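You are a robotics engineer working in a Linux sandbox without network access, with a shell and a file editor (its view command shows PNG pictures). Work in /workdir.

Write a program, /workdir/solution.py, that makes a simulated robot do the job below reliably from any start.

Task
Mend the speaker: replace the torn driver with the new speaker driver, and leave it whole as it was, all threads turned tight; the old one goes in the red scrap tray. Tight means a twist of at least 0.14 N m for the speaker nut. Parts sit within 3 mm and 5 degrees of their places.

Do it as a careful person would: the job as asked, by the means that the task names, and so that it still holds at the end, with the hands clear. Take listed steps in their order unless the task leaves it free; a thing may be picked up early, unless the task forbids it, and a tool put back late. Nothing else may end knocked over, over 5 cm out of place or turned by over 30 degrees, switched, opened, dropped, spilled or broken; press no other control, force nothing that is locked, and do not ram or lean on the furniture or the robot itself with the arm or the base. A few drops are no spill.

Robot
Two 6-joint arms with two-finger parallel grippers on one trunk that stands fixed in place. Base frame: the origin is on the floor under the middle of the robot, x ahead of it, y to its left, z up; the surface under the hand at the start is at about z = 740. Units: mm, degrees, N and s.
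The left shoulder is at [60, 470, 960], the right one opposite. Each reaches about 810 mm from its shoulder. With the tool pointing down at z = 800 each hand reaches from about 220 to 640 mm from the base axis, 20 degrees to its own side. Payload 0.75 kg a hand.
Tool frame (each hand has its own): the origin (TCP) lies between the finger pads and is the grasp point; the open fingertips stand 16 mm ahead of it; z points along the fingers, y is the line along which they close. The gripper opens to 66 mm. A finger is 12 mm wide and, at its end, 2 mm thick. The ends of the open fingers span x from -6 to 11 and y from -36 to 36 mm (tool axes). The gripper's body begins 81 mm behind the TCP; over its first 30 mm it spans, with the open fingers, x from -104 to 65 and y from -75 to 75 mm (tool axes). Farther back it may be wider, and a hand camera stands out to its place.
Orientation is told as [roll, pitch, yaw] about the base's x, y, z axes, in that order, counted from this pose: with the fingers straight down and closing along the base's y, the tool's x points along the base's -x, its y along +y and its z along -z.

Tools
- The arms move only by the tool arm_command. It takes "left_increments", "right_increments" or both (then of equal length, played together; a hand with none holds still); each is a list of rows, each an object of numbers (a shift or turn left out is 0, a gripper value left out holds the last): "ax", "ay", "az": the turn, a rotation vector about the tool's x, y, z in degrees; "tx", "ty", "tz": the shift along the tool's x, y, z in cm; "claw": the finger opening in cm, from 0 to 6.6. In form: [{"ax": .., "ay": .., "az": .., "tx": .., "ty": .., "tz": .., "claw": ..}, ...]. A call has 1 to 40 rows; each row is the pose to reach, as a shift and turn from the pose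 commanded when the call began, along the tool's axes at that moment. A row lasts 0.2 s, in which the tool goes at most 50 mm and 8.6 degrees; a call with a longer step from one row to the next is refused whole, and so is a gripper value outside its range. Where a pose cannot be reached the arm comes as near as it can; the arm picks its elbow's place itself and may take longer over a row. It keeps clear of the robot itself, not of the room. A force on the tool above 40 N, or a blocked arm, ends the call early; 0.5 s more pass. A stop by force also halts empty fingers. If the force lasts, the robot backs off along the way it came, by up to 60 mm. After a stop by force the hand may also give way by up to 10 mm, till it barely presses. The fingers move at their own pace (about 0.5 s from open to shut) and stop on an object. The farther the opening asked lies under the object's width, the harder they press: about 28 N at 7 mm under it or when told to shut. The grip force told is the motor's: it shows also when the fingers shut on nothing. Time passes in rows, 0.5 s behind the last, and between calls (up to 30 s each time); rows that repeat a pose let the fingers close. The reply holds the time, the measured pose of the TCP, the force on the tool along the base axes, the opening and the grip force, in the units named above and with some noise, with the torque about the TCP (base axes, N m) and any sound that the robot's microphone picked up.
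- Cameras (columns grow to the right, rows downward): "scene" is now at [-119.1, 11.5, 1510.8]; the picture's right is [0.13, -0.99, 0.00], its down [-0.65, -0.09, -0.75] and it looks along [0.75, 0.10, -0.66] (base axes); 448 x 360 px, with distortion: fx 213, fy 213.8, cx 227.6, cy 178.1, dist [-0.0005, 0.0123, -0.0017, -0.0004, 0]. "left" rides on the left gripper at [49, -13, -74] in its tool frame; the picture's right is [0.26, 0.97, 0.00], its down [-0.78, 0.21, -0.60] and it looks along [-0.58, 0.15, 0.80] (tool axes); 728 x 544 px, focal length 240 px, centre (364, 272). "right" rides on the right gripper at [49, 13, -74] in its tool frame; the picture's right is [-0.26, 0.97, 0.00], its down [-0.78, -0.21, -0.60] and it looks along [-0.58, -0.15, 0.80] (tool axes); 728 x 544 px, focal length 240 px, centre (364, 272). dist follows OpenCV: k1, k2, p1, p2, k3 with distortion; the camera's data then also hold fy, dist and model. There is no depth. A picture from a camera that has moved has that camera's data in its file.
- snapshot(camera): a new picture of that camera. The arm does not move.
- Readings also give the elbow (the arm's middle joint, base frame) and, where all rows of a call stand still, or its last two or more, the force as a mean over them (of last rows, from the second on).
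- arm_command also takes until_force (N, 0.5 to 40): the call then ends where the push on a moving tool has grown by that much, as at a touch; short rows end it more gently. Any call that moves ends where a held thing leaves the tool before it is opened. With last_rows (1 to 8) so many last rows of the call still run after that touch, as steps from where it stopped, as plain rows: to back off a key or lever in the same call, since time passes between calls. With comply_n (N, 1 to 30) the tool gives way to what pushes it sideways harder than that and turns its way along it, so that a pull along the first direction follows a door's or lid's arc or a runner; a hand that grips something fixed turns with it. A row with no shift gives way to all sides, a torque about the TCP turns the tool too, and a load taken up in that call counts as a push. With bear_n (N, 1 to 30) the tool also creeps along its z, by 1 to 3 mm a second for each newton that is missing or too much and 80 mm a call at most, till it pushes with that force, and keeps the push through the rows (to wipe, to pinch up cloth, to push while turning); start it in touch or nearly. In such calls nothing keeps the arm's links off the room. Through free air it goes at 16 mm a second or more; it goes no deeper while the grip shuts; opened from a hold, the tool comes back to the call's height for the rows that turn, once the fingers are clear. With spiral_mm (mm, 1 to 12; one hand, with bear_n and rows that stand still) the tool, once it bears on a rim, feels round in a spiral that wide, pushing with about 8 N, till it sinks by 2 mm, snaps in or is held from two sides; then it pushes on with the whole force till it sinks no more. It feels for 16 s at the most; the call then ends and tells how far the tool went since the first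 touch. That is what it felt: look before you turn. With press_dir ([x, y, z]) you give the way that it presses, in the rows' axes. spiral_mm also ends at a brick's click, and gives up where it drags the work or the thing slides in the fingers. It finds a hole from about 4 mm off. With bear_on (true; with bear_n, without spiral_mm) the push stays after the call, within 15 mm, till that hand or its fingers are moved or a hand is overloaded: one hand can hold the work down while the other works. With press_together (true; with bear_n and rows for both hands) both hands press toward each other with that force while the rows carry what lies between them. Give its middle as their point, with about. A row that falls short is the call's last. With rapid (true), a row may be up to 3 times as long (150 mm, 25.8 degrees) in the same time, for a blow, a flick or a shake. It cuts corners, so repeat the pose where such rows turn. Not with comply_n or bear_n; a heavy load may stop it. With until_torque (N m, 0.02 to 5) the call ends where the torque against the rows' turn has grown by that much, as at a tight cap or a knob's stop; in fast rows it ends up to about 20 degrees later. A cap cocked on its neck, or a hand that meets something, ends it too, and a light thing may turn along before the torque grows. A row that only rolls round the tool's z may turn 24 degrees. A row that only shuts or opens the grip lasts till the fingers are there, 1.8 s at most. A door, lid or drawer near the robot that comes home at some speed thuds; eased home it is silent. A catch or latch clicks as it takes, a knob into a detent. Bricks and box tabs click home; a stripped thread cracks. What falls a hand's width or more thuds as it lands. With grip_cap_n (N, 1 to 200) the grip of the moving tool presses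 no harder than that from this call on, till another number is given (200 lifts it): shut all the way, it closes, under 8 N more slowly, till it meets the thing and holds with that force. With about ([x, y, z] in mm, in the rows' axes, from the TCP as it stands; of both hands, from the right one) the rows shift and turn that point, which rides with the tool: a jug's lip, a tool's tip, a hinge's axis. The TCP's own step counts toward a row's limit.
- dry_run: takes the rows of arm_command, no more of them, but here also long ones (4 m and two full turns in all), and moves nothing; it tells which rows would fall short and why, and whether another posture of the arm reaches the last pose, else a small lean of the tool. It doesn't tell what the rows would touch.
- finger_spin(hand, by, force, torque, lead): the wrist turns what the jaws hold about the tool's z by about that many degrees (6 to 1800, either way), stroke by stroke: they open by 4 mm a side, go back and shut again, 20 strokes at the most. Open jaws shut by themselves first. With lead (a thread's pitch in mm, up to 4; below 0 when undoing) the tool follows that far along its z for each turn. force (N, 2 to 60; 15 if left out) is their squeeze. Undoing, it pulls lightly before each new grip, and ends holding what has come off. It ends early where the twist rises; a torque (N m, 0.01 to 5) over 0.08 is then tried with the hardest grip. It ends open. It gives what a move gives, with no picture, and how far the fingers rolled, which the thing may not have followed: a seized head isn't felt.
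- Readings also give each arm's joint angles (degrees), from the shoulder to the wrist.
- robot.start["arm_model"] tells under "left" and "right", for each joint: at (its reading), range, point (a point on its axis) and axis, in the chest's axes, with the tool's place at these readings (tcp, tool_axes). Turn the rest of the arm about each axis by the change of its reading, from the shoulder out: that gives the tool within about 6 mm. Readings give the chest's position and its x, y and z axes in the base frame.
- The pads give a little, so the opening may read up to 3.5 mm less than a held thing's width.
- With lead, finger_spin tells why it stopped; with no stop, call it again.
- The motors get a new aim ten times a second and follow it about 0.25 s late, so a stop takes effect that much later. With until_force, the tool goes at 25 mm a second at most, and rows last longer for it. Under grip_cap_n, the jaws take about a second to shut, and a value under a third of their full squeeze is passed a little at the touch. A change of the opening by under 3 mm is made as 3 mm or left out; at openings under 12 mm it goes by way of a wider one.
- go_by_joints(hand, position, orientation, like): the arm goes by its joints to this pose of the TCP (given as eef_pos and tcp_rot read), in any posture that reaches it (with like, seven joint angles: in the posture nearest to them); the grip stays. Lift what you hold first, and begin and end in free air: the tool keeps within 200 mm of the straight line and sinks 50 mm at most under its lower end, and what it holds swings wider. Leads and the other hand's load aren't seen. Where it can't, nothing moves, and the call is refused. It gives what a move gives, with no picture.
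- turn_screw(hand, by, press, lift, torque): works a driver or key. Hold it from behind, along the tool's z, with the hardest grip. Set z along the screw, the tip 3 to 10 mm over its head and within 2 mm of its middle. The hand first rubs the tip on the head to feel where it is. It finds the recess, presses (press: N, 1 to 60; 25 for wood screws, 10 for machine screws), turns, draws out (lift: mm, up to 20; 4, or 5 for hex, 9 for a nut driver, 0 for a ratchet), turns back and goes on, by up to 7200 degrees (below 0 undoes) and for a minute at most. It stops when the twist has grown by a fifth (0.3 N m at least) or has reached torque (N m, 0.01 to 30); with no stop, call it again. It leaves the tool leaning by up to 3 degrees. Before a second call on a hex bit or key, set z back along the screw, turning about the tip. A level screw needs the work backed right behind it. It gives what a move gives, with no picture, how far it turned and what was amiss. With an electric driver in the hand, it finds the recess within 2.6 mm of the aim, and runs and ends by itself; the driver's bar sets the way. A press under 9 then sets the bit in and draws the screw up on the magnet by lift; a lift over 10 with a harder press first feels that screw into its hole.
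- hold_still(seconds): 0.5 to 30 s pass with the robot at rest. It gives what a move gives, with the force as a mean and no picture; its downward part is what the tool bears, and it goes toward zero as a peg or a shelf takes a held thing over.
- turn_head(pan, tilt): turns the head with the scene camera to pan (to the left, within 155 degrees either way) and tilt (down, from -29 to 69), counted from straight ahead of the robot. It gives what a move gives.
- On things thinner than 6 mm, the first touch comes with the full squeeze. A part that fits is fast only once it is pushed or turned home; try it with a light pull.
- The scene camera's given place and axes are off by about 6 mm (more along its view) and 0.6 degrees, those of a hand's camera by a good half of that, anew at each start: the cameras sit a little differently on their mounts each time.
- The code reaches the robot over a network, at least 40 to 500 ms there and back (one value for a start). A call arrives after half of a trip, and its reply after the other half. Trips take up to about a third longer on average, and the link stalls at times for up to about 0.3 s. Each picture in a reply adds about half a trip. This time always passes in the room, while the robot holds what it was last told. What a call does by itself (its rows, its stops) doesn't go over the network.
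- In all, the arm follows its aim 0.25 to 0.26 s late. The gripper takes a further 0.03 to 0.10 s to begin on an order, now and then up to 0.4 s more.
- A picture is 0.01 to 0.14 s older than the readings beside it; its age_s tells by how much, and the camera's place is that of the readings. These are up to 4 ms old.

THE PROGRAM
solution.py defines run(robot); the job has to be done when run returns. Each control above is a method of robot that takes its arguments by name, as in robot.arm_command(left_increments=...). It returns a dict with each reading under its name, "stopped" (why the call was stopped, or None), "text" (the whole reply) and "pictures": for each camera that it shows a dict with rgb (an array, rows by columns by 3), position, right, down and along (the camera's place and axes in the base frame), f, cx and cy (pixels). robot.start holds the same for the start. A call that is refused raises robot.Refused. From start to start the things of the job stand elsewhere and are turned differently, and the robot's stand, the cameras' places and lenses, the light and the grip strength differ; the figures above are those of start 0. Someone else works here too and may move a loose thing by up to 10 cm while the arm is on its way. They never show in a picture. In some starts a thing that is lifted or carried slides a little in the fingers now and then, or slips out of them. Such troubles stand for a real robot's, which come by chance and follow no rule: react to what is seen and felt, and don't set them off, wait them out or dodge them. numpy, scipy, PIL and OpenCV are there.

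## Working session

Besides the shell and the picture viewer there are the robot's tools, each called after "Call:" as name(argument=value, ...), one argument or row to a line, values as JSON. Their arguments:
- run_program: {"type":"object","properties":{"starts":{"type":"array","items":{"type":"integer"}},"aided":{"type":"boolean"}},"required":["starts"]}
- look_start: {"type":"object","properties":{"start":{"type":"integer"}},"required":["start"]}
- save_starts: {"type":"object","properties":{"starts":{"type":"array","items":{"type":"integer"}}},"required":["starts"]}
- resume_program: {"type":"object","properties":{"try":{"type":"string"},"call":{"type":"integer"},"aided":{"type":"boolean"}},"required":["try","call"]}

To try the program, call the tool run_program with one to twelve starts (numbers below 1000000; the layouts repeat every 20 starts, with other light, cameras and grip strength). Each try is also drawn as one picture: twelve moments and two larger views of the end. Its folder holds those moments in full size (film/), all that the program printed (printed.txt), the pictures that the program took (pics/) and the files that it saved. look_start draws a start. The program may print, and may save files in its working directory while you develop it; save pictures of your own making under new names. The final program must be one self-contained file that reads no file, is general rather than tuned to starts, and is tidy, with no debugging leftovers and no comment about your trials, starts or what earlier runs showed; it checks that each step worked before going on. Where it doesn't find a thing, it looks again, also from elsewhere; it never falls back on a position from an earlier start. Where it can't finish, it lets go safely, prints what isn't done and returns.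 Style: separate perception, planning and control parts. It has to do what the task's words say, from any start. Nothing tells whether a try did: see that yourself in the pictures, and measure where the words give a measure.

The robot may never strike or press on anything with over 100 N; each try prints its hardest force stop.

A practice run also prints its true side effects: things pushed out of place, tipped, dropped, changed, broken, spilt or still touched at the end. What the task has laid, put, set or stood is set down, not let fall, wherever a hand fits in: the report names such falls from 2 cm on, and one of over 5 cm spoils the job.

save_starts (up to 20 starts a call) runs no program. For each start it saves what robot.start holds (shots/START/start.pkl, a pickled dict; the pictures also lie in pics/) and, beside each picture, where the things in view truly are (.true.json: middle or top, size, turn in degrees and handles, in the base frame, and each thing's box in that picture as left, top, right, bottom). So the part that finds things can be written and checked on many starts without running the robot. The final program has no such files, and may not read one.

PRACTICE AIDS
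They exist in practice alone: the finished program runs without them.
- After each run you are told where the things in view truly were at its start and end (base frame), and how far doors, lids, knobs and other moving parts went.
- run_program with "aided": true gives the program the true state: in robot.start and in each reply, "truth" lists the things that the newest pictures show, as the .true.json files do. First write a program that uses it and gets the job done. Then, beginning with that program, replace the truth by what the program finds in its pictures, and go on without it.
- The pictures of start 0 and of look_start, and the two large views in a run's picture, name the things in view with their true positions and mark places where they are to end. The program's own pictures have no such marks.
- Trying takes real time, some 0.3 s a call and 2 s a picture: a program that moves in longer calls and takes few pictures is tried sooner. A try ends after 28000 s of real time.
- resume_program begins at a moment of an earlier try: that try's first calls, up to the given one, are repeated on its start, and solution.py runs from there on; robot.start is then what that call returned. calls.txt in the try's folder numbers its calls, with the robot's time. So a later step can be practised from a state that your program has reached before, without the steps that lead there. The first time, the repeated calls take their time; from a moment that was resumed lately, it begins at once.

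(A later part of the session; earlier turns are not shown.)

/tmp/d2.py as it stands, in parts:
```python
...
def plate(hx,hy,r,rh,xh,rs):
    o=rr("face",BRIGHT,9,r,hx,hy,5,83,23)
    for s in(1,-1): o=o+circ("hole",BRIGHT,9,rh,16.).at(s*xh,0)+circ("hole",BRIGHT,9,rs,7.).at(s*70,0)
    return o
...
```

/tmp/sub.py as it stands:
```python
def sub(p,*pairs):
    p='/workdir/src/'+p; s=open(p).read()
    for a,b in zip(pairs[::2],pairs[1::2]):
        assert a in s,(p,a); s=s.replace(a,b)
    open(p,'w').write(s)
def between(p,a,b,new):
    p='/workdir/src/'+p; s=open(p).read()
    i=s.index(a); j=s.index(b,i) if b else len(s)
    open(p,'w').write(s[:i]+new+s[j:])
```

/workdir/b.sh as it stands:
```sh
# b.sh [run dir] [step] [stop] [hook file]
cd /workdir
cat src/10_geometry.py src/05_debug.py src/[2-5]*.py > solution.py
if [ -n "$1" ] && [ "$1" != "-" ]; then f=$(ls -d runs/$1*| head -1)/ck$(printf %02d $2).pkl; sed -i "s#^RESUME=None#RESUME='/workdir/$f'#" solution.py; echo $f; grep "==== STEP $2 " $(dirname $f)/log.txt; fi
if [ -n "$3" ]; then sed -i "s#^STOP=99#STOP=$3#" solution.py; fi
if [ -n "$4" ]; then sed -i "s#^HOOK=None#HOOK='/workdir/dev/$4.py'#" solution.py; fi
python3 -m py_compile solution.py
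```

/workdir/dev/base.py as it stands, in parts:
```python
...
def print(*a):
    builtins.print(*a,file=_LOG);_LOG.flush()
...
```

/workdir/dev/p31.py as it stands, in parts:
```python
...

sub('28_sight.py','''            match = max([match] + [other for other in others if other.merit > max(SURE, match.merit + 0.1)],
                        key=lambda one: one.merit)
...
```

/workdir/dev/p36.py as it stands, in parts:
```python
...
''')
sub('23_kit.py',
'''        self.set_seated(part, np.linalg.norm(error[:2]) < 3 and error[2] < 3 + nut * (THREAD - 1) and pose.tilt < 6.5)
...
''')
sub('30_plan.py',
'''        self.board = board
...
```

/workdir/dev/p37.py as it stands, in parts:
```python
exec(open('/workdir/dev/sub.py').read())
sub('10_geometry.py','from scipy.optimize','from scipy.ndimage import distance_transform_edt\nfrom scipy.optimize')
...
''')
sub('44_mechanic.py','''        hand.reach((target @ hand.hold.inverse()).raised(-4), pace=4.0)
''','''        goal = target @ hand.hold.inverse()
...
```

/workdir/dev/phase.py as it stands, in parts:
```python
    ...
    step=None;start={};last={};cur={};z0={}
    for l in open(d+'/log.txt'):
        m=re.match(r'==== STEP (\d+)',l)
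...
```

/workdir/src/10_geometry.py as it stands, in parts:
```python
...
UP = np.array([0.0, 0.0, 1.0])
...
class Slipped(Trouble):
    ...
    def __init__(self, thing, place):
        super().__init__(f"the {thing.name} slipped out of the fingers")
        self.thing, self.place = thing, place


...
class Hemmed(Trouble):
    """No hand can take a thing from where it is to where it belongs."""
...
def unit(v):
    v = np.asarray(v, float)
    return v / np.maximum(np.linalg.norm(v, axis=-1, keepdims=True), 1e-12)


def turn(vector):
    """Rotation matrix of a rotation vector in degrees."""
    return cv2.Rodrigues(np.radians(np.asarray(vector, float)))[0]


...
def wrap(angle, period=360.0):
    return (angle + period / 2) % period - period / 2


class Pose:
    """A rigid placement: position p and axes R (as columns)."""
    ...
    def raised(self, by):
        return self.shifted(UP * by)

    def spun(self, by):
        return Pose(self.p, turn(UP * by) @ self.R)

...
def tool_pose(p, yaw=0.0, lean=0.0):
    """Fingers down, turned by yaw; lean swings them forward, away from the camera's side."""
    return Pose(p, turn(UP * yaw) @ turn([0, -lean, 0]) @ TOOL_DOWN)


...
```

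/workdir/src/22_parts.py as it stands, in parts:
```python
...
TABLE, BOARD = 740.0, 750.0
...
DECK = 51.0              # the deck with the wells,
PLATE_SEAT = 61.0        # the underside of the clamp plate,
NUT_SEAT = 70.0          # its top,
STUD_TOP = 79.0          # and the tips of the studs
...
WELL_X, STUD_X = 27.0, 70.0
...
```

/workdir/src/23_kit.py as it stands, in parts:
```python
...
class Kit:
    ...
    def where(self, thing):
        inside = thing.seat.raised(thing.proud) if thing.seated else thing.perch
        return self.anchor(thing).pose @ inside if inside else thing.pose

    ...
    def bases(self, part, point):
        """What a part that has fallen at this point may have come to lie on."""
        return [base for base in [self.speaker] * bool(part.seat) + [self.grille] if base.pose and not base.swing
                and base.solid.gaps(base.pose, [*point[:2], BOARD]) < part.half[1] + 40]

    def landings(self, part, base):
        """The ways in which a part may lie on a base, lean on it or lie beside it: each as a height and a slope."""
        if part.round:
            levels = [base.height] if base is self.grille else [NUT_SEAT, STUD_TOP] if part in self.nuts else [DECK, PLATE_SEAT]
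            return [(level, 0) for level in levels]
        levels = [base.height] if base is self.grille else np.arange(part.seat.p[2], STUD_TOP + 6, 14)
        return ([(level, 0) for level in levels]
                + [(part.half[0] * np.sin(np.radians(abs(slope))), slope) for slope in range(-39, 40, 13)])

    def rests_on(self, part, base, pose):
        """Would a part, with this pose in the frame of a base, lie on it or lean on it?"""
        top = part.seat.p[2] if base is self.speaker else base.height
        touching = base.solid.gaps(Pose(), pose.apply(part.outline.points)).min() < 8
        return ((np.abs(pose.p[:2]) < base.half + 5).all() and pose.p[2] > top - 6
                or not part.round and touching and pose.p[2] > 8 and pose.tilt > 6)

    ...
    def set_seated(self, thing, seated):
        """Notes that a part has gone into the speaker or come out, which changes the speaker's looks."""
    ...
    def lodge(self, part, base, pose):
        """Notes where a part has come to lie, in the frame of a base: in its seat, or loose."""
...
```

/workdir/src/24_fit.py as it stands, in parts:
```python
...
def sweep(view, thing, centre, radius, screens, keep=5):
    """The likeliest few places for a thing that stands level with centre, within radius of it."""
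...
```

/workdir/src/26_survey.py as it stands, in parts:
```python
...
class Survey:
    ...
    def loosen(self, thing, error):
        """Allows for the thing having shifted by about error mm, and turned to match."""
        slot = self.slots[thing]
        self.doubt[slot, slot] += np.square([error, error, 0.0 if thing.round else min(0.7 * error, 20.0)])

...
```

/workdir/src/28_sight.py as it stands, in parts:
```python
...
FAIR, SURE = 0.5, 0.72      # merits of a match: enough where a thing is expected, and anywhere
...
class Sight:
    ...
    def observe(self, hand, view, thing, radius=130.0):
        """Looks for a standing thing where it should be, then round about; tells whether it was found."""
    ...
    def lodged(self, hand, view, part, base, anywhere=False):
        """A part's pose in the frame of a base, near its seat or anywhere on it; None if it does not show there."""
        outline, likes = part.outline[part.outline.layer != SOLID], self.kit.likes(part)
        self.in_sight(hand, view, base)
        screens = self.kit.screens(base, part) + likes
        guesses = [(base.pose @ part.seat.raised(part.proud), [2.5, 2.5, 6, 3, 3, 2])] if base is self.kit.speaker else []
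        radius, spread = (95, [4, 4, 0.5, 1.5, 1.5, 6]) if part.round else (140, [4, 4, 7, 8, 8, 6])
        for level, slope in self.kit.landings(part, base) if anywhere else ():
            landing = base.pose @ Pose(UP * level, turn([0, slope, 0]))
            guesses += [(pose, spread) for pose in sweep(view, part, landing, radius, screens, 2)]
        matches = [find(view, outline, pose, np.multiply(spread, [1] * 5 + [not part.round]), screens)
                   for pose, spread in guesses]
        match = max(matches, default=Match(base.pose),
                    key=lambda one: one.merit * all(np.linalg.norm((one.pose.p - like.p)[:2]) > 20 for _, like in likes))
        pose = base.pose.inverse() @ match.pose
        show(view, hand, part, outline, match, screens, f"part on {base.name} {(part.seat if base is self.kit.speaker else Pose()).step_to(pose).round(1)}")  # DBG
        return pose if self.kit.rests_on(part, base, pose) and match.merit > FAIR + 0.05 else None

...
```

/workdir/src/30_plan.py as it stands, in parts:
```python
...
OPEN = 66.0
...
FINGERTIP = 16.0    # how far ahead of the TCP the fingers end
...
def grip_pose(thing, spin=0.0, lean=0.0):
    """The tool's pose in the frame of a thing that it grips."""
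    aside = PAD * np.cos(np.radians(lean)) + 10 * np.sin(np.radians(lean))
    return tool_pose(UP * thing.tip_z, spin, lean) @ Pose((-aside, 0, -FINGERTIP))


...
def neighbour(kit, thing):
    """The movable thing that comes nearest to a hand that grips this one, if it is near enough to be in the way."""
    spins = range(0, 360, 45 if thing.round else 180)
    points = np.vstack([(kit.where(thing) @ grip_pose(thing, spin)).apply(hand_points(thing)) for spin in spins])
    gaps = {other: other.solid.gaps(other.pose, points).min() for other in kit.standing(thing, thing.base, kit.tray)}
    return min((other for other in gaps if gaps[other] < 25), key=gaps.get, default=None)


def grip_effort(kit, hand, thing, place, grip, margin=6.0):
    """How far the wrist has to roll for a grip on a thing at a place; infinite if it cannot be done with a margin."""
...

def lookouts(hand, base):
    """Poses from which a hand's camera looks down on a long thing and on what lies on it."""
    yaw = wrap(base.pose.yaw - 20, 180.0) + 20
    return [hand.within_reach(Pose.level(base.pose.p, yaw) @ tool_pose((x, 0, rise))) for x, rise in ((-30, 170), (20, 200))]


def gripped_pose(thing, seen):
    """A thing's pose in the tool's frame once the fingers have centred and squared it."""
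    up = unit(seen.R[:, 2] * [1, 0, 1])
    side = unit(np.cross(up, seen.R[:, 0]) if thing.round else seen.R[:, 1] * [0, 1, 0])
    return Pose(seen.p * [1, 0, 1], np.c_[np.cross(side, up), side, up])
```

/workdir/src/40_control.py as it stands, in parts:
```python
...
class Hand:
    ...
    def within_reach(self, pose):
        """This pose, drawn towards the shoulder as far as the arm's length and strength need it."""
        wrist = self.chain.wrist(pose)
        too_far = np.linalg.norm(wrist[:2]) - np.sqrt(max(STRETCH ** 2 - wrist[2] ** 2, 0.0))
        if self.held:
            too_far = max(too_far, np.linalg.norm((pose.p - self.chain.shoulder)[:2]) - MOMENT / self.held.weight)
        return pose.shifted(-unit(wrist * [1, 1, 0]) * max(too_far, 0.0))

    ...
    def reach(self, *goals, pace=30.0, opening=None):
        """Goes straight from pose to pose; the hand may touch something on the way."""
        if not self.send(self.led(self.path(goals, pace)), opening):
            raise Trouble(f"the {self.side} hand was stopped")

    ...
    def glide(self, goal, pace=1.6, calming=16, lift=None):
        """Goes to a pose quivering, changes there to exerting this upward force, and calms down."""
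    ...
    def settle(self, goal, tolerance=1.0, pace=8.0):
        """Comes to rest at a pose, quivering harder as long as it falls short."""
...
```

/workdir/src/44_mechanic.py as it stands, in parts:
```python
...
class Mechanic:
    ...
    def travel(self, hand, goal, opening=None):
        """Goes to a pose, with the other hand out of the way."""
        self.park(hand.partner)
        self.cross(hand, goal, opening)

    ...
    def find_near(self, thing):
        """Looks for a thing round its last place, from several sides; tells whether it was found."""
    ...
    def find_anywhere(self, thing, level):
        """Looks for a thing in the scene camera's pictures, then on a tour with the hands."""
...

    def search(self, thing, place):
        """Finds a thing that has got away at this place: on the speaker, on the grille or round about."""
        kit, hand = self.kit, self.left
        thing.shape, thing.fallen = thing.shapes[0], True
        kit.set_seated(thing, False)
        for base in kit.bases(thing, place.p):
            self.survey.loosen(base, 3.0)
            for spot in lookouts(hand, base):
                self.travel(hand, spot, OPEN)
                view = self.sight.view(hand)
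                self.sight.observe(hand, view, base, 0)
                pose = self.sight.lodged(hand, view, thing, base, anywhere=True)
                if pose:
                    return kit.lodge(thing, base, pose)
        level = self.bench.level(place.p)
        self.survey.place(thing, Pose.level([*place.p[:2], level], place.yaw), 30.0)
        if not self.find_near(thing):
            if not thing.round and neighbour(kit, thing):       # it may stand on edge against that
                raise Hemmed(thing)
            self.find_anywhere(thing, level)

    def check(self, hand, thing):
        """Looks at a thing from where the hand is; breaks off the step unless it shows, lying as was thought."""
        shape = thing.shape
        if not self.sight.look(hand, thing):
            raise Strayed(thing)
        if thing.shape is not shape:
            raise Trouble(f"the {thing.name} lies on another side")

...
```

```bash
cd /workdir; for d in runs/03[3-9]*; do grep -H "TROUBLE.*slipped" $d/log.txt 2>/dev/null | sed 's#runs/##; s#/log.txt##'; done | awk '{print}' | sed 's/TROUBLE the //; s/ slipped out of the fingers//' | tr '\n' ';'; echo; ls -d runs/03[3-9]* | wc -l; sed -n 40,50p runs/042*/log.txt | cut -c1-330; grep -n "stop" runs/042*/log.txt | cut -c1-400
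```

```text
033_start78:clamp plate ;034_start66:clamp plate ;034_start69:grille ;034_start84:new driver ;034_start85:nut ;034_start85:nut ;034_start85:nut ;034_start85:nut ;034_start85:nut ;034_start93:new driver ;036_start107:grille ;036_start111:nut ;036_start115:new driver ;036_start116:nut ;036_start116:nut ;036_start118:nut ;038_start120:torn driver ;038_start120:clamp plate ;038_start121:clamp plate ;038_start126:nut ;038_start129:nut ;038_start129:torn driver ;038_start135:nut ;039_start142:clamp plate ;039_start148:clamp plate ;039_start148:torn driver ;
62
    settle [-3.7  1.8 -7.8  1.   0.6 -0.1]
  l #306 t=840.2 n=21 p=[408.6 190.4 785.4] q6=-71 lag=[ 0.1  0.8  0.3 -0.3 -0.2  0.2] F=[ 6.5 -1.  16.8] T=[ 0.12 -0.25 -0.01] w=60.4 g=0.0   <body 350.0 97.0 789.0 y-91.0 t0> <clamp 401.0 132.0 764.0 y-91.0 t27> <grille 474.0 88.0 771.0 y-89.0 t0>
    settle [-3.8  1.9 -7.5  0.8  0.8 -0. ]
  l #307 t=845.0 n=21 p=[408.8 190.5 785.4] q6=-70 lag=[ 0.2  0.6  0.5 -0.6 -0.4 -0. ] F=[ 2.4 -0.4 20.4] T=[ 0.09 -0.44  0.02] w=60.4 g=0.0   <body 350.0 97.0 789.0 y-91.0 t0> <clamp 401.0 132.0 764.0 y-91.0 t26> <grille 474.0 88.0 771.0 y-89.0 t0>
    settle [-4.   1.8 -7.5  0.8  0.4 -0.4]
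  l #308 t=846.2 n=2 p=[407.9 192.2 780.7] q6=-70 lag=[ 0.1 -0.1  0.2  0.1  0.   0. ] F=[ 3.   0.1 14.9] T=[ 0.04 -0.19  0.03] w=45.2 g=32.4   <body 350.0 97.0 789.0 y-91.0 t0> <clamp 401.0 132.0 768.0 y-88.0 t39> <grille 474.0 88.0 771.0 y-89.0 t0>
SEE 58 l clamp plate n=200 share=0.86 held [-1.7  2.5 -2.1 -2.6 -1.9 -1.4]
  l #310 t=853.3 n=27 p=[399.2 196.6 785.9] q6=-69 lag=[-0.4 -2.1 -0.9  1.2  1.  -0.3] F=[ 2.3 -1.1 -0.9] T=[ 0.08 -0.06  0.09] w=45.2 g=32.4   <body 346.0 98.0 789.0 y-88.0 t0> <clamp 394.0 137.0 773.0 y-87.0 t41> <grille 474.0 88.0 771.0 y-89.0 t0>
TROUBLE the clamp plate did not come up 
  l #311 t=854.3 n=2 p=[397.9 198.5 780.9] q6=-68 lag=[-0.  -0.6 -0.   0.5  0.2 -0.1] F=[ 0.9  1.8 10.6] T=[ 0.   -0.11 -0.02] w=45.2 g=32.6   <body 346.0 98.0 789.0 y-87.0 t0> <clamp 393.0 139.0 769.0 y-87.0 t41> <grille 474.0 88.0 771.0 y-89.0 t0>
  l #312 t=855.5 n=3 p=[392.8 202.9 791.9] q6=-66 lag=[-0.1 -3.  -0.   1.   0.8 -0.2] F=[ 7.7 -2.2 -4.3] T=[-0.01 -0.09  0.07] w=45.2 g=32.8   <body 344.0 98.0 789.0 y-86.0 t0> <clamp 389.0 144.0 779.0 y-85.0 t43> <grille 474.0 88.0 771.0 y-89.0 t0>
55:  l #317 t=864.1 n=2 p=[395.7 352.  770. ] q6=-98 lag=[0. 0. 0. 0. 0. 0.] F=[ 1.9 -0.5 -0.9] T=[0.05 0.01 0.02] w=53.6 g=0.1  stopped in row 2 (left hand): the force on the tool passed its limit at 53 N (the readings are from after the stop) <body 343.0 98.0 789.0 y-85.0 t0> <clamp 398.0 293.0 755.0 y-90.0 t0> <grille 474.0 88.0 771.0 y-89.0 t0>
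```

```bash
cd /workdir; sed -n 24,57p runs/042*/log.txt | cut -c1-300; grep -n "FINGER_PARTS" -B2 -A12 src/20_camera.py | head -60; grep -n "def tool_pose" -A10 src/10_geometry.py; sed -n '/^class Pose/,/^class Solid/p' src/10_geometry.py
```

```text
SEE 55 l clamp plate n=122 share=0.94 part on speaker [ 36.3 -44.3 -47.2  42.3  -0.3  -0.2]
  l #297 t=810.8 n=40 p=[400.4 220.  868.8] q6=-69 lag=[-0.3  0.6  0.5 -0.5  0.3 -0. ] F=[ 0.7 -1.5  1.1] T=[ 0.08 -0.07  0.03] w=66.0 g=0.2   <body 350.0 97.0 789.0 y-91.0 t0> <clamp 399.0 131.0 768.0 y-91.0 t41> <grille 474.0 88.0 771.0 y-89.0 t0>
  l #298 t=811.8 n=2 p=[401.2 220.6 843.4] q6=-70 lag=[-0.3  0.2  1.1 -0.6 -0.7 -0.4] F=[-2.1 -0.3  1.6] T=[0.   0.13 0.03] w=66.0 g=0.0   <body 350.0 97.0 789.0 y-91.0 t0> <clamp 399.0 131.0 768.0 y-91.0 t41> <grille 474.0 88.0 771.0 y-89.0 t0>
SEE 56 l speaker n=170 share=0.79 shape 0 step [-3.4 -1.5 -0.5 -0.3  0.6  0.2] surprise 3
    at [345.2  93.4 750. ] 88.9 off [ 1.1 -0.4  0.7 -0.6 -1.1 -0.8] err [-4.8 -3.6] -0.1
  l #300 t=813.6 n=3 p=[405.2 191.8 794. ] q6=-70 lag=[ 0.4  0.7 -0.1 -0.3 -0.2  0.2] F=[-3.3  3.2  4.7] T=[ 0.04 -0.08 -0.06] w=61.6 g=0.1   <body 350.0 97.0 789.0 y-91.0 t0> <clamp 400.0 131.0 769.0 y-91.0 t42> <grille 474.0 88.0 771.0 y-89.0 t0>
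    SCAN []
SEE 57 l speaker n=94 share=0.56 shape 0 step [-0.5 -1.8 -0.1  0.1 -0.   0.1] surprise 2
    at [345.6  92.7 750. ] 88.8 off [ 1.  -0.2  0.4 -0.6 -1.  -1. ] err [-4.4 -4.3] -0.2
  l #302 t=820.9 n=19 p=[405.9 191.3 793.8] q6=-70 lag=[ 0.2  0.  -0.1 -0.6  0.2  0.1] F=[-0.9  0.9  0.8] T=[ 0.01 -0.07  0.05] w=62.0 g=0.0   <body 350.0 97.0 789.0 y-91.0 t0> <clamp 400.0 131.0 768.0 y-91.0 t41> <grille 474.0 88.0 771.0 y-89.0 t0>
    settle [-1.   1.  -0.6  0.5  0.  -0.5]
  l #303 t=825.3 n=19 p=[405.3 192.  793.6] q6=-69 lag=[-0.1  0.2 -0.1  0.1  0.2 -0.2] F=[ 0.7 -0.2  0.5] T=[ 0.03  0.05 -0.05] w=62.0 g=0.0   <body 350.0 97.0 789.0 y-91.0 t0> <clamp 400.0 132.0 768.0 y-91.0 t41> <grille 474.0 88.0 771.0 y-89.0 t0>
    settle [-0.5  0.3 -0.4 -0.2  0.3 -0.1]
  l #304 t=830.6 n=23 p=[408.7 190.2 785.7] q6=-70 lag=[ 0.2  0.5  0.6 -0.5 -0.6 -0.2] F=[ 2.7 -0.3 10.1] T=[ 0.13 -0.12  0.06] w=60.8 g=0.2   <body 350.0 97.0 789.0 y-91.0 t0> <clamp 401.0 132.0 765.0 y-91.0 t28> <grille 474.0 88.0 771.0 y-89.0 t0>
    settle [-3.8  2.1 -7.8  0.8  0.3 -0.3]
  l #305 t=835.4 n=21 p=[408.5 190.5 785.7] q6=-71 lag=[ 0.2  0.7  0.3 -0.5 -0.3  0.3] F=[-1.   0.6 13.1] T=[-0.01 -0.33 -0.01] w=60.8 g=0.1   <body 350.0 97.0 789.0 y-91.0 t0> <clamp 401.0 132.0 765.0 y-91.0 t27> <grille 474.0 88.0 771.0 y-89.0 t0>
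    settle [-3.7  1.8 -7.8  1.   0.6 -0.1]
  l #306 t=840.2 n=21 p=[408.6 190.4 785.4] q6=-71 lag=[ 0.1  0.8  0.3 -0.3 -0.2  0.2] F=[ 6.5 -1.  16.8] T=[ 0.12 -0.25 -0.01] w=60.4 g=0.0   <body 350.0 97.0 789.0 y-91.0 t0> <clamp 401.0 132.0 764.0 y-91.0 t27> <grille 474.0 88.0 771.0 y-89.0 t0>
    settle [-3.8  1.9 -7.5  0.8  0.8 -0. ]
  l #307 t=845.0 n=21 p=[408.8 190.5 785.4] q6=-70 lag=[ 0.2  0.6  0.5 -0.6 -0.4 -0. ] F=[ 2.4 -0.4 20.4] T=[ 0.09 -0.44  0.02] w=60.4 g=0.0   <body 350.0 97.0 789.0 y-91.0 t0> <clamp 401.0 132.0 764.0 y-91.0 t26> <grille 474.0 88.0 771.0 y-89.0 t0>
    settle [-4.   1.8 -7.5  0.8  0.4 -0.4]
  l #308 t=846.2 n=2 p=[407.9 192.2 780.7] q6=-70 lag=[ 0.1 -0.1  0.2  0.1  0.   0. ] F=[ 3.   0.1 14.9] T=[ 0.04 -0.19  0.03] w=45.2 g=32.4   <body 350.0 97.0 789.0 y-91.0 t0> <clamp 401.0 132.0 768.0 y-88.0 t39> <grille 474.0 88.0 771.0 y-89.0 t0>
SEE 58 l clamp plate n=200 share=0.86 held [-1.7  2.5 -2.1 -2.6 -1.9 -1.4]
  l #310 t=853.3 n=27 p=[399.2 196.6 785.9] q6=-69 lag=[-0.4 -2.1 -0.9  1.2  1.  -0.3] F=[ 2.3 -1.1 -0.9] T=[ 0.08 -0.06  0.09] w=45.2 g=32.4   <body 346.0 98.0 789.0 y-88.0 t0> <clamp 394.0 137.0 773.0 y-87.0 t41> <grille 474.0 88.0 771.0 y-89.0 t0>
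TROUBLE the clamp plate did not come up 
  l #311 t=854.3 n=2 p=[397.9 198.5 780.9] q6=-68 lag=[-0.  -0.6 -0.   0.5  0.2 -0.1] F=[ 0.9  1.8 10.6] T=[ 0.   -0.11 -0.02] w=45.2 g=32.6   <body 346.0 98.0 789.0 y-87.0 t0> <clamp 393.0 139.0 769.0 y-87.0 t41> <grille 474.0 88.0 771.0 y-89.0 t0>
  l #312 t=855.5 n=3 p=[392.8 202.9 791.9] q6=-66 lag=[-0.1 -3.  -0.   1.   0.8 -0.2] F=[ 7.7 -2.2 -4.3] T=[-0.01 -0.09  0.07] w=45.2 g=32.8   <body 344.0 98.0 789.0 y-86.0 t0> <clamp 389.0 144.0 779.0 y-85.0 t43> <grille 474.0 88.0 771.0 y-89.0 t0>
  l #313 t=859.7 n=18 p=[404.  353.2 782.8] q6=-105 lag=[-0.2  0.5 -0.6  0.4 -0.1 -0.3] F=[1.2 0.4 1.2] T=[0.03 0.06 0.02] w=45.2 g=33.1   <body 343.0 98.0 789.0 y-85.0 t0> <clamp 403.0 294.0 771.0 y-90.0 t4> <grille 474.0 88.0 771.0 y-89.0 t0>
SEE 59 l clamp plate n=201 share=0.97 held [-1.3 -0.4 -6.1  0.2 -4.2  0.4]
  l #315 t=862.1 n=6 p=[400.7 351.8 769. ] q6=-98 lag=[-0.1  1.4 -1.2  0.3 -1.5  0.1] F=[-13.9   5.   26. ] T=[0.06 0.24 0.08] w=45.6 g=33.0   <body 343.0 98.0 789.0 y-85.0 t0> <clamp 399.0 294.0 754.0 y-91.0 t0> <grille 474.0 88.0 771.0 y-89.0 t0>
  l #316 t=863.3 n=3 p=[400.7 351.7 768.9] q6=-98 lag=[-0.1  1.6 -1.   0.4 -1.6 -0.1] F=[-10.5   5.   26. ] T=[ 0.09  0.28 -0.04] w=45.2 g=32.8   <body 343.0 98.0 789.0 y-85.0 t0> <clamp 399.0 294.0 754.0 y-91.0 t0> <grille 474.0 88.0 771.0 y-89.0 t0>
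  l #317 t=864.1 n=2 p=[395.7 352.  770. ] q6=-98 lag=[0. 0. 0. 0. 0. 0.] F=[ 1.9 -0.5 -0.9] T=[0.05 0.01 0.02] w=53.6 g=0.1  stopped in row 2 (left hand): the force on the tool passed its limit at 53 N (the readings are from after the stop) <body 343.0 98.0 789.0 y-85.0 t0> <clamp 398.0 293.0 755.0
  l #318 t=865.9 n=6 p=[397.2 363.3 811.5] q6=-96 lag=[-0.2 -0.7 -0.8 -0.5  0.7  0.6] F=[-1.1  0.5 -2.3] T=[-0.02 -0.08 -0.01] w=52.8 g=0.1   <body 343.0 98.0 789.0 y-85.0 t0> <clamp 397.0 294.0 754.0 y-90.0 t0> <grille 474.0 88.0 771.0 y-89.0 t0>
==== RESULT 0 None
18-    ((-18.02, 7.67, -65.13), (-18.11, 7.61, -59.15), (1.3, 6.9, -61.9), 4),
19-]
20:FINGER_PARTS = [
21-    [(-1, 0, 16), (8.5, 0, 16), (-1, 2.6, 16), (8.5, 2.6, 16), (-23, 6, -45), (15, 6, -45),
22-     (19, 23, -31), (-23, 27, -45)],
23-    [(19, 20, -29), (29, 30, -42), (29, 30, -56), (22, 8, -48), (22, 8, -70), (-23, 6, -43),
24-     (-23, 6, -80), (-23, 60, -80), (27, 60, -70), (27, 60, -45)],
25-]
26-
27-
28-def sample(image, pixels):
29-    pixels = np.asarray(pixels, np.float32)
30-    return cv2.remap(image, pixels[..., 0], pixels[..., 1], cv2.INTER_LINEAR, borderMode=cv2.BORDER_REPLICATE)
31-
32-
--
86-def finger_solids(opening):
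87-    return [Solid((np.array(part) + [0, opening / 2, 0]) * flip, 1.0)
88:            for part in FINGER_PARTS for flip in (1, MIRROR)]
89-
90-
91-def fit_mount(side, picture, opening):
92-    """Finds a hand camera's true place from the fingers in its picture; also the share of edges found."""
93-    lens, nominal = Lens(picture), nominal_mount(side)
94-    image = cv2.GaussianBlur(picture["rgb"].max(axis=2).astype(np.float32), (0, 0), 0.7)
95-    points, directions, solid = finger_samples(opening)
96-    spread = np.array([5, 5, 5, 0.5, 0.5, 0.5])
97-    change = np.zeros(6)
98-    for reach in (40, 25, 14, 8, 4):
99-        mount = nominal.moved(change)
100-        pixels = lens.project(mount, points)
117:def tool_pose(p, yaw=0.0, lean=0.0):
118-    """Fingers down, turned by yaw; lean swings them forward, away from the camera's side."""
119-    return Pose(p, turn(UP * yaw) @ turn([0, -lean, 0]) @ TOOL_DOWN)
120-
121-
122-class Solid:
123-    """A convex body, used to tell what it hides from a camera and what comes near it."""
124-
125-    def __init__(self, corners, margin=0.0):
126-        self.planes = ConvexHull(np.asarray(corners, float)).equations - [0, 0, 0, margin]
127-
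class Pose:
    """A rigid placement: position p and axes R (as columns)."""

    def __init__(self, p=(0, 0, 0), R=None):
        self.p = np.array(p, float)
        self.R = np.eye(3) if R is None else np.array(R, float)

    @staticmethod
    def level(p, yaw=0.0):
        return Pose(p, turn(UP * yaw))

    @property
    def yaw(self):
        return float(np.degrees(np.arctan2(self.R[1, 0], self.R[0, 0])))

    @property
    def tilt(self):
        return float(np.degrees(np.arccos(min(1.0, abs(self.R[2, 2])))))

    def __matmul__(self, other):
        return Pose(self.p + self.R @ other.p, self.R @ other.R)

    def inverse(self):
        return Pose(-self.R.T @ self.p, self.R.T)

    def apply(self, points):
        return np.asarray(points, float) @ self.R.T + self.p

    def local(self, points):
        return (np.asarray(points, float) - self.p) @ self.R

    def shifted(self, by):
        return Pose(self.p + by, self.R)

    def raised(self, by):
        return self.shifted(UP * by)

    def spun(self, by):
        return Pose(self.p, turn(UP * by) @ self.R)

    def moved(self, step):
        """Shifted by step[:3] and turned about its own origin by step[3:], in the outer axes."""
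        return Pose(self.p + step[:3], turn(step[3:]) @ self.R)

    def step_to(self, other):
        return np.r_[other.p - self.p, turn_vector(other.R @ self.R.T)]


def tool_pose(p, yaw=0.0, lean=0.0):
    """Fingers down, turned by yaw; lean swings them forward, away from the camera's side."""
    return Pose(p, turn(UP * yaw) @ turn([0, -lean, 0]) @ TOOL_DOWN)


class Solid:
```

```bash
cd /workdir; python3 - <<'E'
import glob,re,collections
rows=collections.defaultdict(list)
for f in sorted(glob.glob('runs/03[6-9]*/log.txt')):
    for l in open(f):
        m=re.match(r'SEE (\d+) (\w) (.*?) n=(\d+) share=([\d.]+) (part.*)',l)
        if m:
            n=int(m[4]);s=float(m[5]);rows[m[3]].append((round(s*n/(n+6),2),f.split('/')[1],m[1],m[6][:70]))
for k,v in rows.items():
    v.sort();print(k,len(v))
    for r in v:
        if 0.45<r[0]<0.76: print('  ',r)
E
```

```text
new driver 34
clamp plate 36
   (0.46, '039_start148', '34', 'part [-1.2  0.4 -4.   2.2  4.4 -0.2]')
   (0.46, '039_start148', '36', 'part [-0.3  0.5 -4.3  3.4  7.3  0.1]')
nut 21
   (0.53, '038_start135', '87', 'part [  5.9   1.8 -12.9  -2.3  -1.6   0. ]')
   (0.56, '038_start132', '75', 'part [  7.1   0.6 -13.9   0.3   1.8   0. ]')
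   (0.6, '038_start121', '77', 'part [  6.3   2.  -12.5  -0.4   7.5  -0. ]')
   (0.62, '036_start105', '85', 'part [ 2.9  2.7 -9.   1.   3.   0. ]')
   (0.62, '036_start111', '74', 'part [ 1.8  2.2 -2.9  8.3 -7.5 -0.4]')
   (0.65, '036_start111', '70', 'part [ 1.1  0.7 -2.1 -2.2 -2.5 -0. ]')
   (0.68, '036_start118', '74', 'part [ 3.   1.3 -2.7 11.2 -5.5  0.2]')
   (0.71, '038_start135', '80', 'part [ 3.9  0.3 -6.3 -8.2 -9.3 -0.2]')
   (0.71, '038_start135', '94', 'part [  3.4   0.   -4.6  -5.1 -13.5  -0.2]')
   (0.73, '036_start105', '87', 'part [ 0.8  0.  -2.2  0.4 -0.3 -0. ]')
grille 31
   (0.73, '036_start114', '79', 'part [-0.   0.   0.5  0.1 -0.  -0. ]')
torn driver 3
```

```bash
cd /workdir; python3 - <<'E'
exec(open('/workdir/dev/sub.py').read())
between('23_kit.py','    def landings(self','    def rests_on','''    def landings(self, part, base):
        """The ways in which a part may lie on a base, lean on it or lie beside it, as poses in the base's frame."""
        if part.round:
            levels = [base.height] if base is self.grille else [NUT_SEAT, STUD_TOP] if part in self.nuts else [DECK, PLATE_SEAT]
            return [Pose(UP * level) for level in levels]
        levels = [base.height] if base is self.grille else np.arange(part.seat.p[2], STUD_TOP + 6, 14)
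        leanings = [(0, slope, 0) for slope in range(-39, 40, 13)] + [(roll, 0, 0) for roll in (-70, -45, 45, 70) if part is self.plate]
        return ([Pose(UP * level) for level in levels]
                + [Pose(UP * (np.abs(axes[2, :2]) @ part.half), axes) for axes in map(turn, leanings)])

''')
sub('28_sight.py','''        for level, slope in self.kit.landings(part, base) if anywhere else ():
            landing = base.pose @ Pose(UP * level, turn([0, slope, 0]))
            guesses += [(pose, spread) for pose in sweep(view, part, landing, radius, screens, 2)]
''','''        guesses += [(base.pose @ part.perch, spread)] if part.perch else []
        for landing in self.kit.landings(part, base) if anywhere else ():
            guesses += [(pose, spread) for pose in sweep(view, part, base.pose @ landing, radius, screens, 2)]
''','match.merit > FAIR + 0.05 else None','match.merit > FAIR + (0.05 if part.round else 0.12) else None',
'''near its seat or anywhere on it;''','''near its last place or anywhere on it;''')
between('30_plan.py','def lookouts(hand, base)','def gripped_pose','''def lookouts(hand, base, thing):
    """Poses from which a hand's camera sees a thing that lies on a base or, if it is long, leans on its flanks."""
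    yaw = wrap(base.pose.yaw - 20, 180.0) + 20
    spots = [(-30, 0, 170), (20, 0, 200)] + [(-20, y, 150) for y in (110, -110) if not thing.round]
    return [hand.within_reach(Pose.level(base.pose.p, yaw) @ tool_pose(spot)) for spot in spots]


def on_edge(place):
    """Does a flat thing at this place stand on its long edge?"""
    return abs(place.R[2, 1]) > 0.35 and place.p[2] < BOARD + 30


def plan_flattening(kit, hands, plate):
    """For a plate on edge: a hand, its grip between the two big holes, and the upright pose to which it draws the plate; or None."""
    place = kit.where(plate)
    clear = np.r_[(place.p + 35 * unit(place.R[:, 2] * [1, 1, 0]))[:2], place.p[2] + FINGERTIP - 5]
    grips = [(grip_pose(plate, spin, lean), spin) for spin in (90, -90) for lean in (-35, -20, 20, 35)]
    for (grip, spin), hand in product(sorted(grips, key=lambda one: abs((place @ one[0]).tilt - place.tilt / 2))[:4], hands):
        if np.isfinite(grip_effort(kit, hand, plate, place, grip)):
            return hand, grip, tool_pose(clear, place.yaw + spin)
    return None


''')
between('44_mechanic.py','    def search(self','    def check(self','''    def look_on(self, hand, base, thing, anywhere=False):
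        """Looks from where the hand is for a thing on a base; notes how it lies there, and tells whether it does."""
        view = self.sight.view(hand)
        self.sight.observe(hand, view, base, 0)
        pose = self.sight.lodged(hand, view, thing, base, anywhere)
        if pose:
            self.kit.lodge(thing, base, pose)
        return bool(pose)

    def find_perched(self, thing, place):
        """Looks for a fallen thing on the speaker or the grille, if these stand near; tells whether it was found."""
        for base in self.kit.bases(thing, place.p):
            self.survey.loosen(base, 3.0)
            for spot in lookouts(self.left, base, thing):
                self.travel(self.left, spot, OPEN)
                if self.look_on(self.left, base, thing, anywhere=True):
                    return True
        return False

    def search(self, thing, place):
        """Finds a thing that has got away at this place: on another thing or round about."""
        kit = self.kit
        thing.shape, thing.fallen = thing.shapes[0], True
        kit.set_seated(thing, False)
        if self.find_perched(thing, place):
            if thing is not kit.plate or not on_edge(kit.where(thing)):
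                return
            place = self.lay_flat(thing)
        level = self.bench.level(place.p)
        self.survey.place(thing, Pose.level([*place.p[:2], level], place.yaw), 30.0)
        if not self.find_near(thing):
            if not thing.round and neighbour(kit, thing):       # it may lean on that
                raise Hemmed(thing)
            self.find_anywhere(thing, level)

    def lay_flat(self, plate):
        """Draws a plate that stands on edge away from its prop and lets it down; returns about where."""
        plan = plan_flattening(self.kit, self.hands, plate)
        if plan is None:
            raise Hemmed(plate)
        hand, grip, clear = plan
        opening = 2 * WELL_X - 4
        self.travel(hand, self.kit.where(plate) @ grip @ Pose((0, 0, -70)), opening)
        self.look_on(hand, plate.base, plate)
        tool = self.kit.where(plate) @ grip
        hand.settle(tool @ Pose((0, 0, -20)))
        hand.glide(tool, 2.5, 6)
        hand.grip(0)
        hand.reach(clear, pace=6.0)
        hand.grip(opening)
        hand.reach(clear.raised(45), pace=10.0)
        self.kit.set_seated(plate, False)
        return clear.spun(90)

''')
E
grep -n "def turn(" -A4 src/10_geometry.py; grep -n "landings\|lookouts" src/*.py dev/*.py
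echo "DROPS=[('plate','speaker',20,-38,-5,95),('plate','speaker',60,-35,-25,95),('plate','grille',-20,38,0,90),('plate','speaker',100,0,-5,95),('plate','speaker',10,40,5,95)]" > dev/drops.txt; sh b.sh 039_start143 10 9 hdrop
```

```text
56:def turn(vector):
57-    """Rotation matrix of a rotation vector in degrees."""
58-    return cv2.Rodrigues(np.radians(np.asarray(vector, float)))[0]
59-
60-
src/23_kit.py:74:    def landings(self, part, base):
src/28_sight.py:124:        for landing in self.kit.landings(part, base) if anywhere else ():
src/30_plan.py:307:def lookouts(hand, base, thing):
src/44_mechanic.py:95:            for spot in lookouts(self.left, base, thing):
dev/p31.py:56:''','''        for level, play in self.kit.landings(part) if anywhere else ():
dev/p31.py:66:    def landings(self, part):
runs/039_start143/ck10.pkl
==== STEP 10 fitting the clamp plate call 280 real 860 cpu 44
```

Call:
resume_program(
  try="039_start143",
  call=280,
  aided=true,
)

```text
start 143: the program ran to its end; ended at 2121 s after 358 calls; force stops 0; side effects: none; picture: runs/043_start143/film.png
truly, at the start (base frame, mm): speaker body middle [476.0, 279.0, 789.0], turned -107.0 degrees; speaker driver middle [308.0, 161.0, 763.0], turned -125.0 degrees; speaker grille middle [476.0, 279.0, 817.0], turned -107.0 degrees; red scrap tray top [390.0, -284.0, 744.0], turned -111.0 degrees; work board middle [463.0, 148.0, 745.0], turned -92.0 degrees; speaker leaflet middle [637.0, 141.0, 883.0], turned -92.0 degrees; scrap tray middle [390.0, -284.0, 750.0], turned -111.0 degrees
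truly, at the end (base frame, mm): speaker body middle [438.0, 287.0, 789.0], turned -89.0 degrees; speaker driver middle [438.0, 314.0, 798.0], turned -89.0 degrees; speaker driver middle [438.0, 260.0, 798.0], turned -3.0 degrees; driver clamp middle [500.0, 443.0, 754.0], turned 1.0 degrees; speaker nut middle [262.0, 222.0, 756.0], turned -104.0 degrees; speaker nut middle [243.0, 44.0, 756.0], turned -105.0 degrees; speaker grille middle [489.0, 92.0, 771.0], turned -89.0 degrees; torn driver middle [392.0, -283.0, 757.0], turned -141.0 degrees; red scrap tray top [391.0, -283.0, 744.0], turned -111.0 degrees; work board middle [464.0, 148.0, 745.0], turned -92.0 degrees; scrap tray middle [391.0, -283.0, 750.0], turned -111.0 degrees; speaker leaflet middle [637.0, 141.0, 883.0], turned -92.0 degrees; stock box middle [904.0, 585.0, 760.0], turned -90.0 degrees
The speaker is mended and the torn driver lies in the scrap tray.
```

```bash
cd /workdir; grep -n "TROUBLE\|====\|SEE.*clamp" runs/043*/log.txt | cut -c1-170
```

```text
1:==== DROP 0 plate speaker 20 -38 -5 call 280
3:SEE 51 l clamp plate n=193 share=1.00 shape 0 step [-0.7  1.5 -2.9  0.3  0.2 -0.1] surprise 5
6:SEE 52 l clamp plate n=174 share=0.99 shape 0 step [ 0.3  0.2 -1.5  0.2 -0.  -0.1] surprise 3
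13:SEE 53 l clamp plate n=172 share=0.99 held [-0.   0.  -0.1  0.  -0.2 -0. ]
18:TROUBLE the clamp plate slipped out of the fingers 
24:SEE 55 l clamp plate n=85 share=1.00 part on speaker [ 11.9 -70.8 -60.5   2.7   0.3   2.4]
28:SEE 57 l clamp plate n=120 share=1.00 part on speaker [ 12.5 -70.8 -62.4   3.2  -0.3   2.5]
32:SEE 59 l clamp plate n=86 share=0.74 part on speaker [ 12.4 -71.3 -62.2   2.2   0.1   2.6]
36:SEE 61 l clamp plate n=112 share=1.00 part on speaker [ 12.5 -71.3 -61.9   0.2  -0.5   2.3]
40:SEE 63 l clamp plate n=140 share=0.82 part on grille [20.8 53.5 -1.5 -2.  -0.6 -0. ]
44:SEE 65 l clamp plate n=151 share=0.84 part on grille [21.1 53.8 -2.2 -1.2 -0.9 -0.1]
48:SEE 67 l clamp plate n=102 share=1.00 part on grille [20.  53.6 -1.1  3.   0.2  0.1]
52:SEE 69 l clamp plate n=140 share=0.67 part on grille [18.3 52.2  0.1 -3.5  0.  -0.2]
54:SEE 70 l clamp plate n=186 share=0.89 shape 0 step [ 35.2 -10.5   1.1   0.1  -0.2   7.3] surprise 2
57:TROUBLE the clamp plate is out of reach 
93:SEE 77 l clamp plate n=140 share=0.82 part on grille [20.6 53.3 -1.8 -1.6  0.   0. ]
97:SEE 79 l clamp plate n=151 share=0.83 part on grille [21.2 53.7 -2.2 -1.7 -0.3 -0. ]
101:SEE 81 l clamp plate n=103 share=1.00 part on grille [18.1 52.1 -2.2 -0.1  0.3 -0. ]
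105:SEE 83 l clamp plate n=140 share=0.63 part on grille [20.9 54.  -3.4  4.4 -0.4 -0.1]
108:SEE 84 l clamp plate n=213 share=0.80 shape 0 step [ 0.4  1.5 -1.8  0.2  0.  -1. ] surprise 1
111:TROUBLE the clamp plate is out of reach 
140:SEE 89 l clamp plate n=221 share=0.90 shape 0 step [ 1.1 -1.5 -0.8  0.1  0.   0.2] surprise 0
144:SEE 90 l clamp plate n=214 share=1.00 shape 0 step [ 1.7 -0.6 -2.1 -0.2  0.  -0.1] surprise 3
148:SEE 91 l clamp plate n=174 share=0.98 shape 0 step [ 0.2 -0.  -0.2 -0.3 -0.4 -0. ] surprise 1
158:SEE 92 l clamp plate n=172 share=0.98 held [ 0.   0.  -0.5 -0.  -0.  -0. ]
161:SEE 93 l clamp plate n=173 share=0.70 held [-0.1 -0.2 -0.  -0.   0.3  0. ]
166:==== RESULT 0 None
167:==== DROP 1 plate speaker 60 -35 -25 call 381
169:SEE 94 l clamp plate n=211 share=0.95 shape 0 step [ 0.  -0.5 -0.4  0.1 -0.1 -0.1] surprise 0
172:SEE 95 l clamp plate n=180 share=0.86 shape 0 step [ 0.6  0.1 -0.6  0.1 -0.2 -0. ] surprise 1
181:SEE 96 l clamp plate n=174 share=0.82 held [ 0.1 -0.1 -0.2 -0.2 -0.3 -0.2]
186:TROUBLE the clamp plate slipped out of the fingers 
192:SEE 98 l clamp plate n=108 share=1.00 part on speaker [ 38.  -52.9 -66.8  -2.3  -2.3  -0.2]
196:SEE 100 l clamp plate n=143 share=1.00 part on speaker [ 35.3 -51.1 -63.1   3.6  -0.8  -0. ]
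200:SEE 102 l clamp plate n=80 share=0.65 part on speaker [ 35.7 -51.8 -61.4   8.8   0.3   0.2]
204:SEE 104 l clamp plate n=139 share=1.00 part on speaker [ 34.8 -53.  -61.6  -0.6  -0.1  -0.6]
206:SEE 105 l clamp plate n=114 share=0.98 shape 0 step [ 13.8 -24.7   0.2   0.2   0.1  24.6] surprise 3
209:TROUBLE the clamp plate is out of reach 
237:SEE 111 l clamp plate n=226 share=0.90 shape 0 step [ 0.4 -1.2 -1.5  0.  -0.   0. ] surprise 1
241:SEE 112 l clamp plate n=213 share=1.00 shape 0 step [ 0.9  2.3 -1.  -0.1 -0.1 -0.2] surprise 5
245:SEE 113 l clamp plate n=172 share=0.99 shape 0 step [ 0.3 -0.2 -0.6 -0.2 -0.2  0. ] surprise 1
255:SEE 114 l clamp plate n=176 share=0.91 held [-1.1  0.  -0.1 -0.9 -0.3  0.3]
258:SEE 115 l clamp plate n=176 share=0.91 held [-0.  -0.  -0.1 -0.1 -0.  -0. ]
263:==== RESULT 1 None
264:==== DROP 2 plate grille -20 38 0 call 443
266:SEE 116 l clamp plate n=213 share=1.00 shape 0 step [ 0.7 -1.7 -1.7 -0.2  0.1  0.1] surprise 2
269:SEE 117 l clamp plate n=171 share=0.99 shape 0 step [ 0.2  0.1  0.6 -0.3 -0.5 -0. ] surprise 1
278:SEE 118 l clamp plate n=171 share=0.98 held [ 0.5 -0.  -0.4  0.4  0.  -0.1]
283:TROUBLE the clamp plate slipped out of the fingers 
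289:SEE 120 l clamp plate n=137 share=0.98 part on speaker [-96.   53.2 -11.3 -11.4 -11.1  85.7]
290:TROUBLE the clamp plate is out of reach 
308:TROUBLE a finger has come down on the grille 
311:TROUBLE the clamp plate is out of reach 
335:TROUBLE a finger has come down on the grille 
338:TROUBLE the clamp plate is out of reach 
375:SEE 131 l clamp plate n=135 share=1.00 part on speaker [-114.    63.3  -61.1    0.5    0.4  -89.9]
379:SEE 133 l clamp plate n=99 share=0.92 part on speaker [-112.7   63.7  -61.    -0.3    0.2  -89.9]
383:SEE 135 l clamp plate n=104 share=1.00 part on speaker [-113.2   63.3  -62.4   -0.7    0.5  -89.8]
387:SEE 137 l clamp plate n=128 share=0.88 part on speaker [-113.7   63.5  -61.8    0.4    0.3  -89.9]
390:SEE 138 r clamp plate n=225 share=0.89 shape 0 step [-11.2   3.8   1.    0.3  -0.3   1.6] surprise 1
395:SEE 139 l clamp plate n=193 share=0.99 shape 0 step [-3.2  3.2 -0.4  0.5 -0.  -0.2] surprise 3
399:SEE 140 l clamp plate n=176 share=0.87 shape 0 step [-0.1 -0.5 -0.1  0.2 -0.3 -0. ] surprise 2
411:SEE 141 l clamp plate n=173 share=0.87 held [-0.2 -0.1 -0.3 -0.2 -0.2  0.1]
414:SEE 142 l clamp plate n=172 share=0.88 held [-0.2  0.  -0.2  0.2  0.2 -0. ]
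419:==== RESULT 2 None
420:==== DROP 3 plate speaker 100 0 -5 call 538
423:SEE 143 l clamp plate n=213 share=1.00 shape 0 step [ 0.3 -1.1 -1.3  0.2  0.2 -0.1] surprise 1
426:SEE 144 l clamp plate n=183 share=0.99 shape 0 step [ 0.7 -0.2  0.4  0.1 -0.2 -0. ] surprise 1
433:SEE 145 l clamp plate n=172 share=0.99 held [ 0.1  0.  -0.3  0.  -0.2  0.1]
438:TROUBLE the clamp plate slipped out of the fingers 
444:SEE 147 l clamp plate n=54 share=0.59 part on speaker [-37.4 -86.7 -47.3  69.4   2.2   1.9]
448:SEE 149 l clamp plate n=137 share=0.97 part on speaker [100.3  -3.2 -18.1   0.5  31.1  -0.4]
463:SEE 152 l clamp plate n=110 share=0.85 held [-1.1  0.9 -0.3 -0.5  0.1  0.9]
466:SEE 153 l clamp plate n=110 share=0.89 held [ 0.1  0.  -0.2  0.   0.2  0.1]
471:==== RESULT 3 None
472:==== DROP 4 plate speaker 10 40 5 call 574
474:SEE 154 l clamp plate n=211 share=1.00 shape 0 step [ 0.8 -0.9 -0.9  0.1  0.1  0.3] surprise 1
478:SEE 155 l clamp plate n=171 share=0.99 shape 0 step [ 0.3  0.2  0.2  0.  -0.3 -0. ] surprise 1
488:SEE 156 l clamp plate n=172 share=0.98 held [ 0.   0.  -0.5 -0.2 -0.4  0.4]
493:TROUBLE the clamp plate slipped out of the fingers 
499:SEE 158 l clamp plate n=140 share=1.00 part on speaker [  2.5  80.4 -59.6  -0.4   0.1   0.1]
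503:SEE 160 l clamp plate n=151 share=1.00 part on speaker [  2.8  81.  -60.7   0.1  -0.5  -0. ]
507:SEE 162 l clamp plate n=154 share=1.00 part on speaker [  3.   80.4 -61.9  -1.5  -0.4   0.3]
511:SEE 164 l clamp plate n=103 share=0.82 part on speaker [  3.7  81.6 -62.   -0.6  -0.3  -0.1]
513:SEE 165 l clamp plate n=210 share=0.99 shape 0 step [-41.2  -2.5  -0.1   0.5   0.   -5. ] surprise 3
516:TROUBLE the clamp plate is out of reach 
546:SEE 171 l clamp plate n=208 share=1.00 shape 0 step [ 0.2 -0.5 -0.6 -0.  -0.1  0.2] surprise 0
550:SEE 172 l clamp plate n=187 share=0.95 shape 0 step [ 1.6 -1.1 -1.6 -0.3  0.  -0.1] surprise 3
554:SEE 173 l clamp plate n=176 share=0.95 shape 0 step [-0.   0.4 -1.1 -0.3 -0.1 -0.1] surprise 2
566:SEE 174 l clamp plate n=175 share=0.94 held [ 0.2  0.1 -0.6 -0.7  0.1  0. ]
569:SEE 175 l clamp plate n=176 share=0.71 held [-0.2 -0.1 -0.  -0.2  0.1  0. ]
574:==== RESULT 4 None
```

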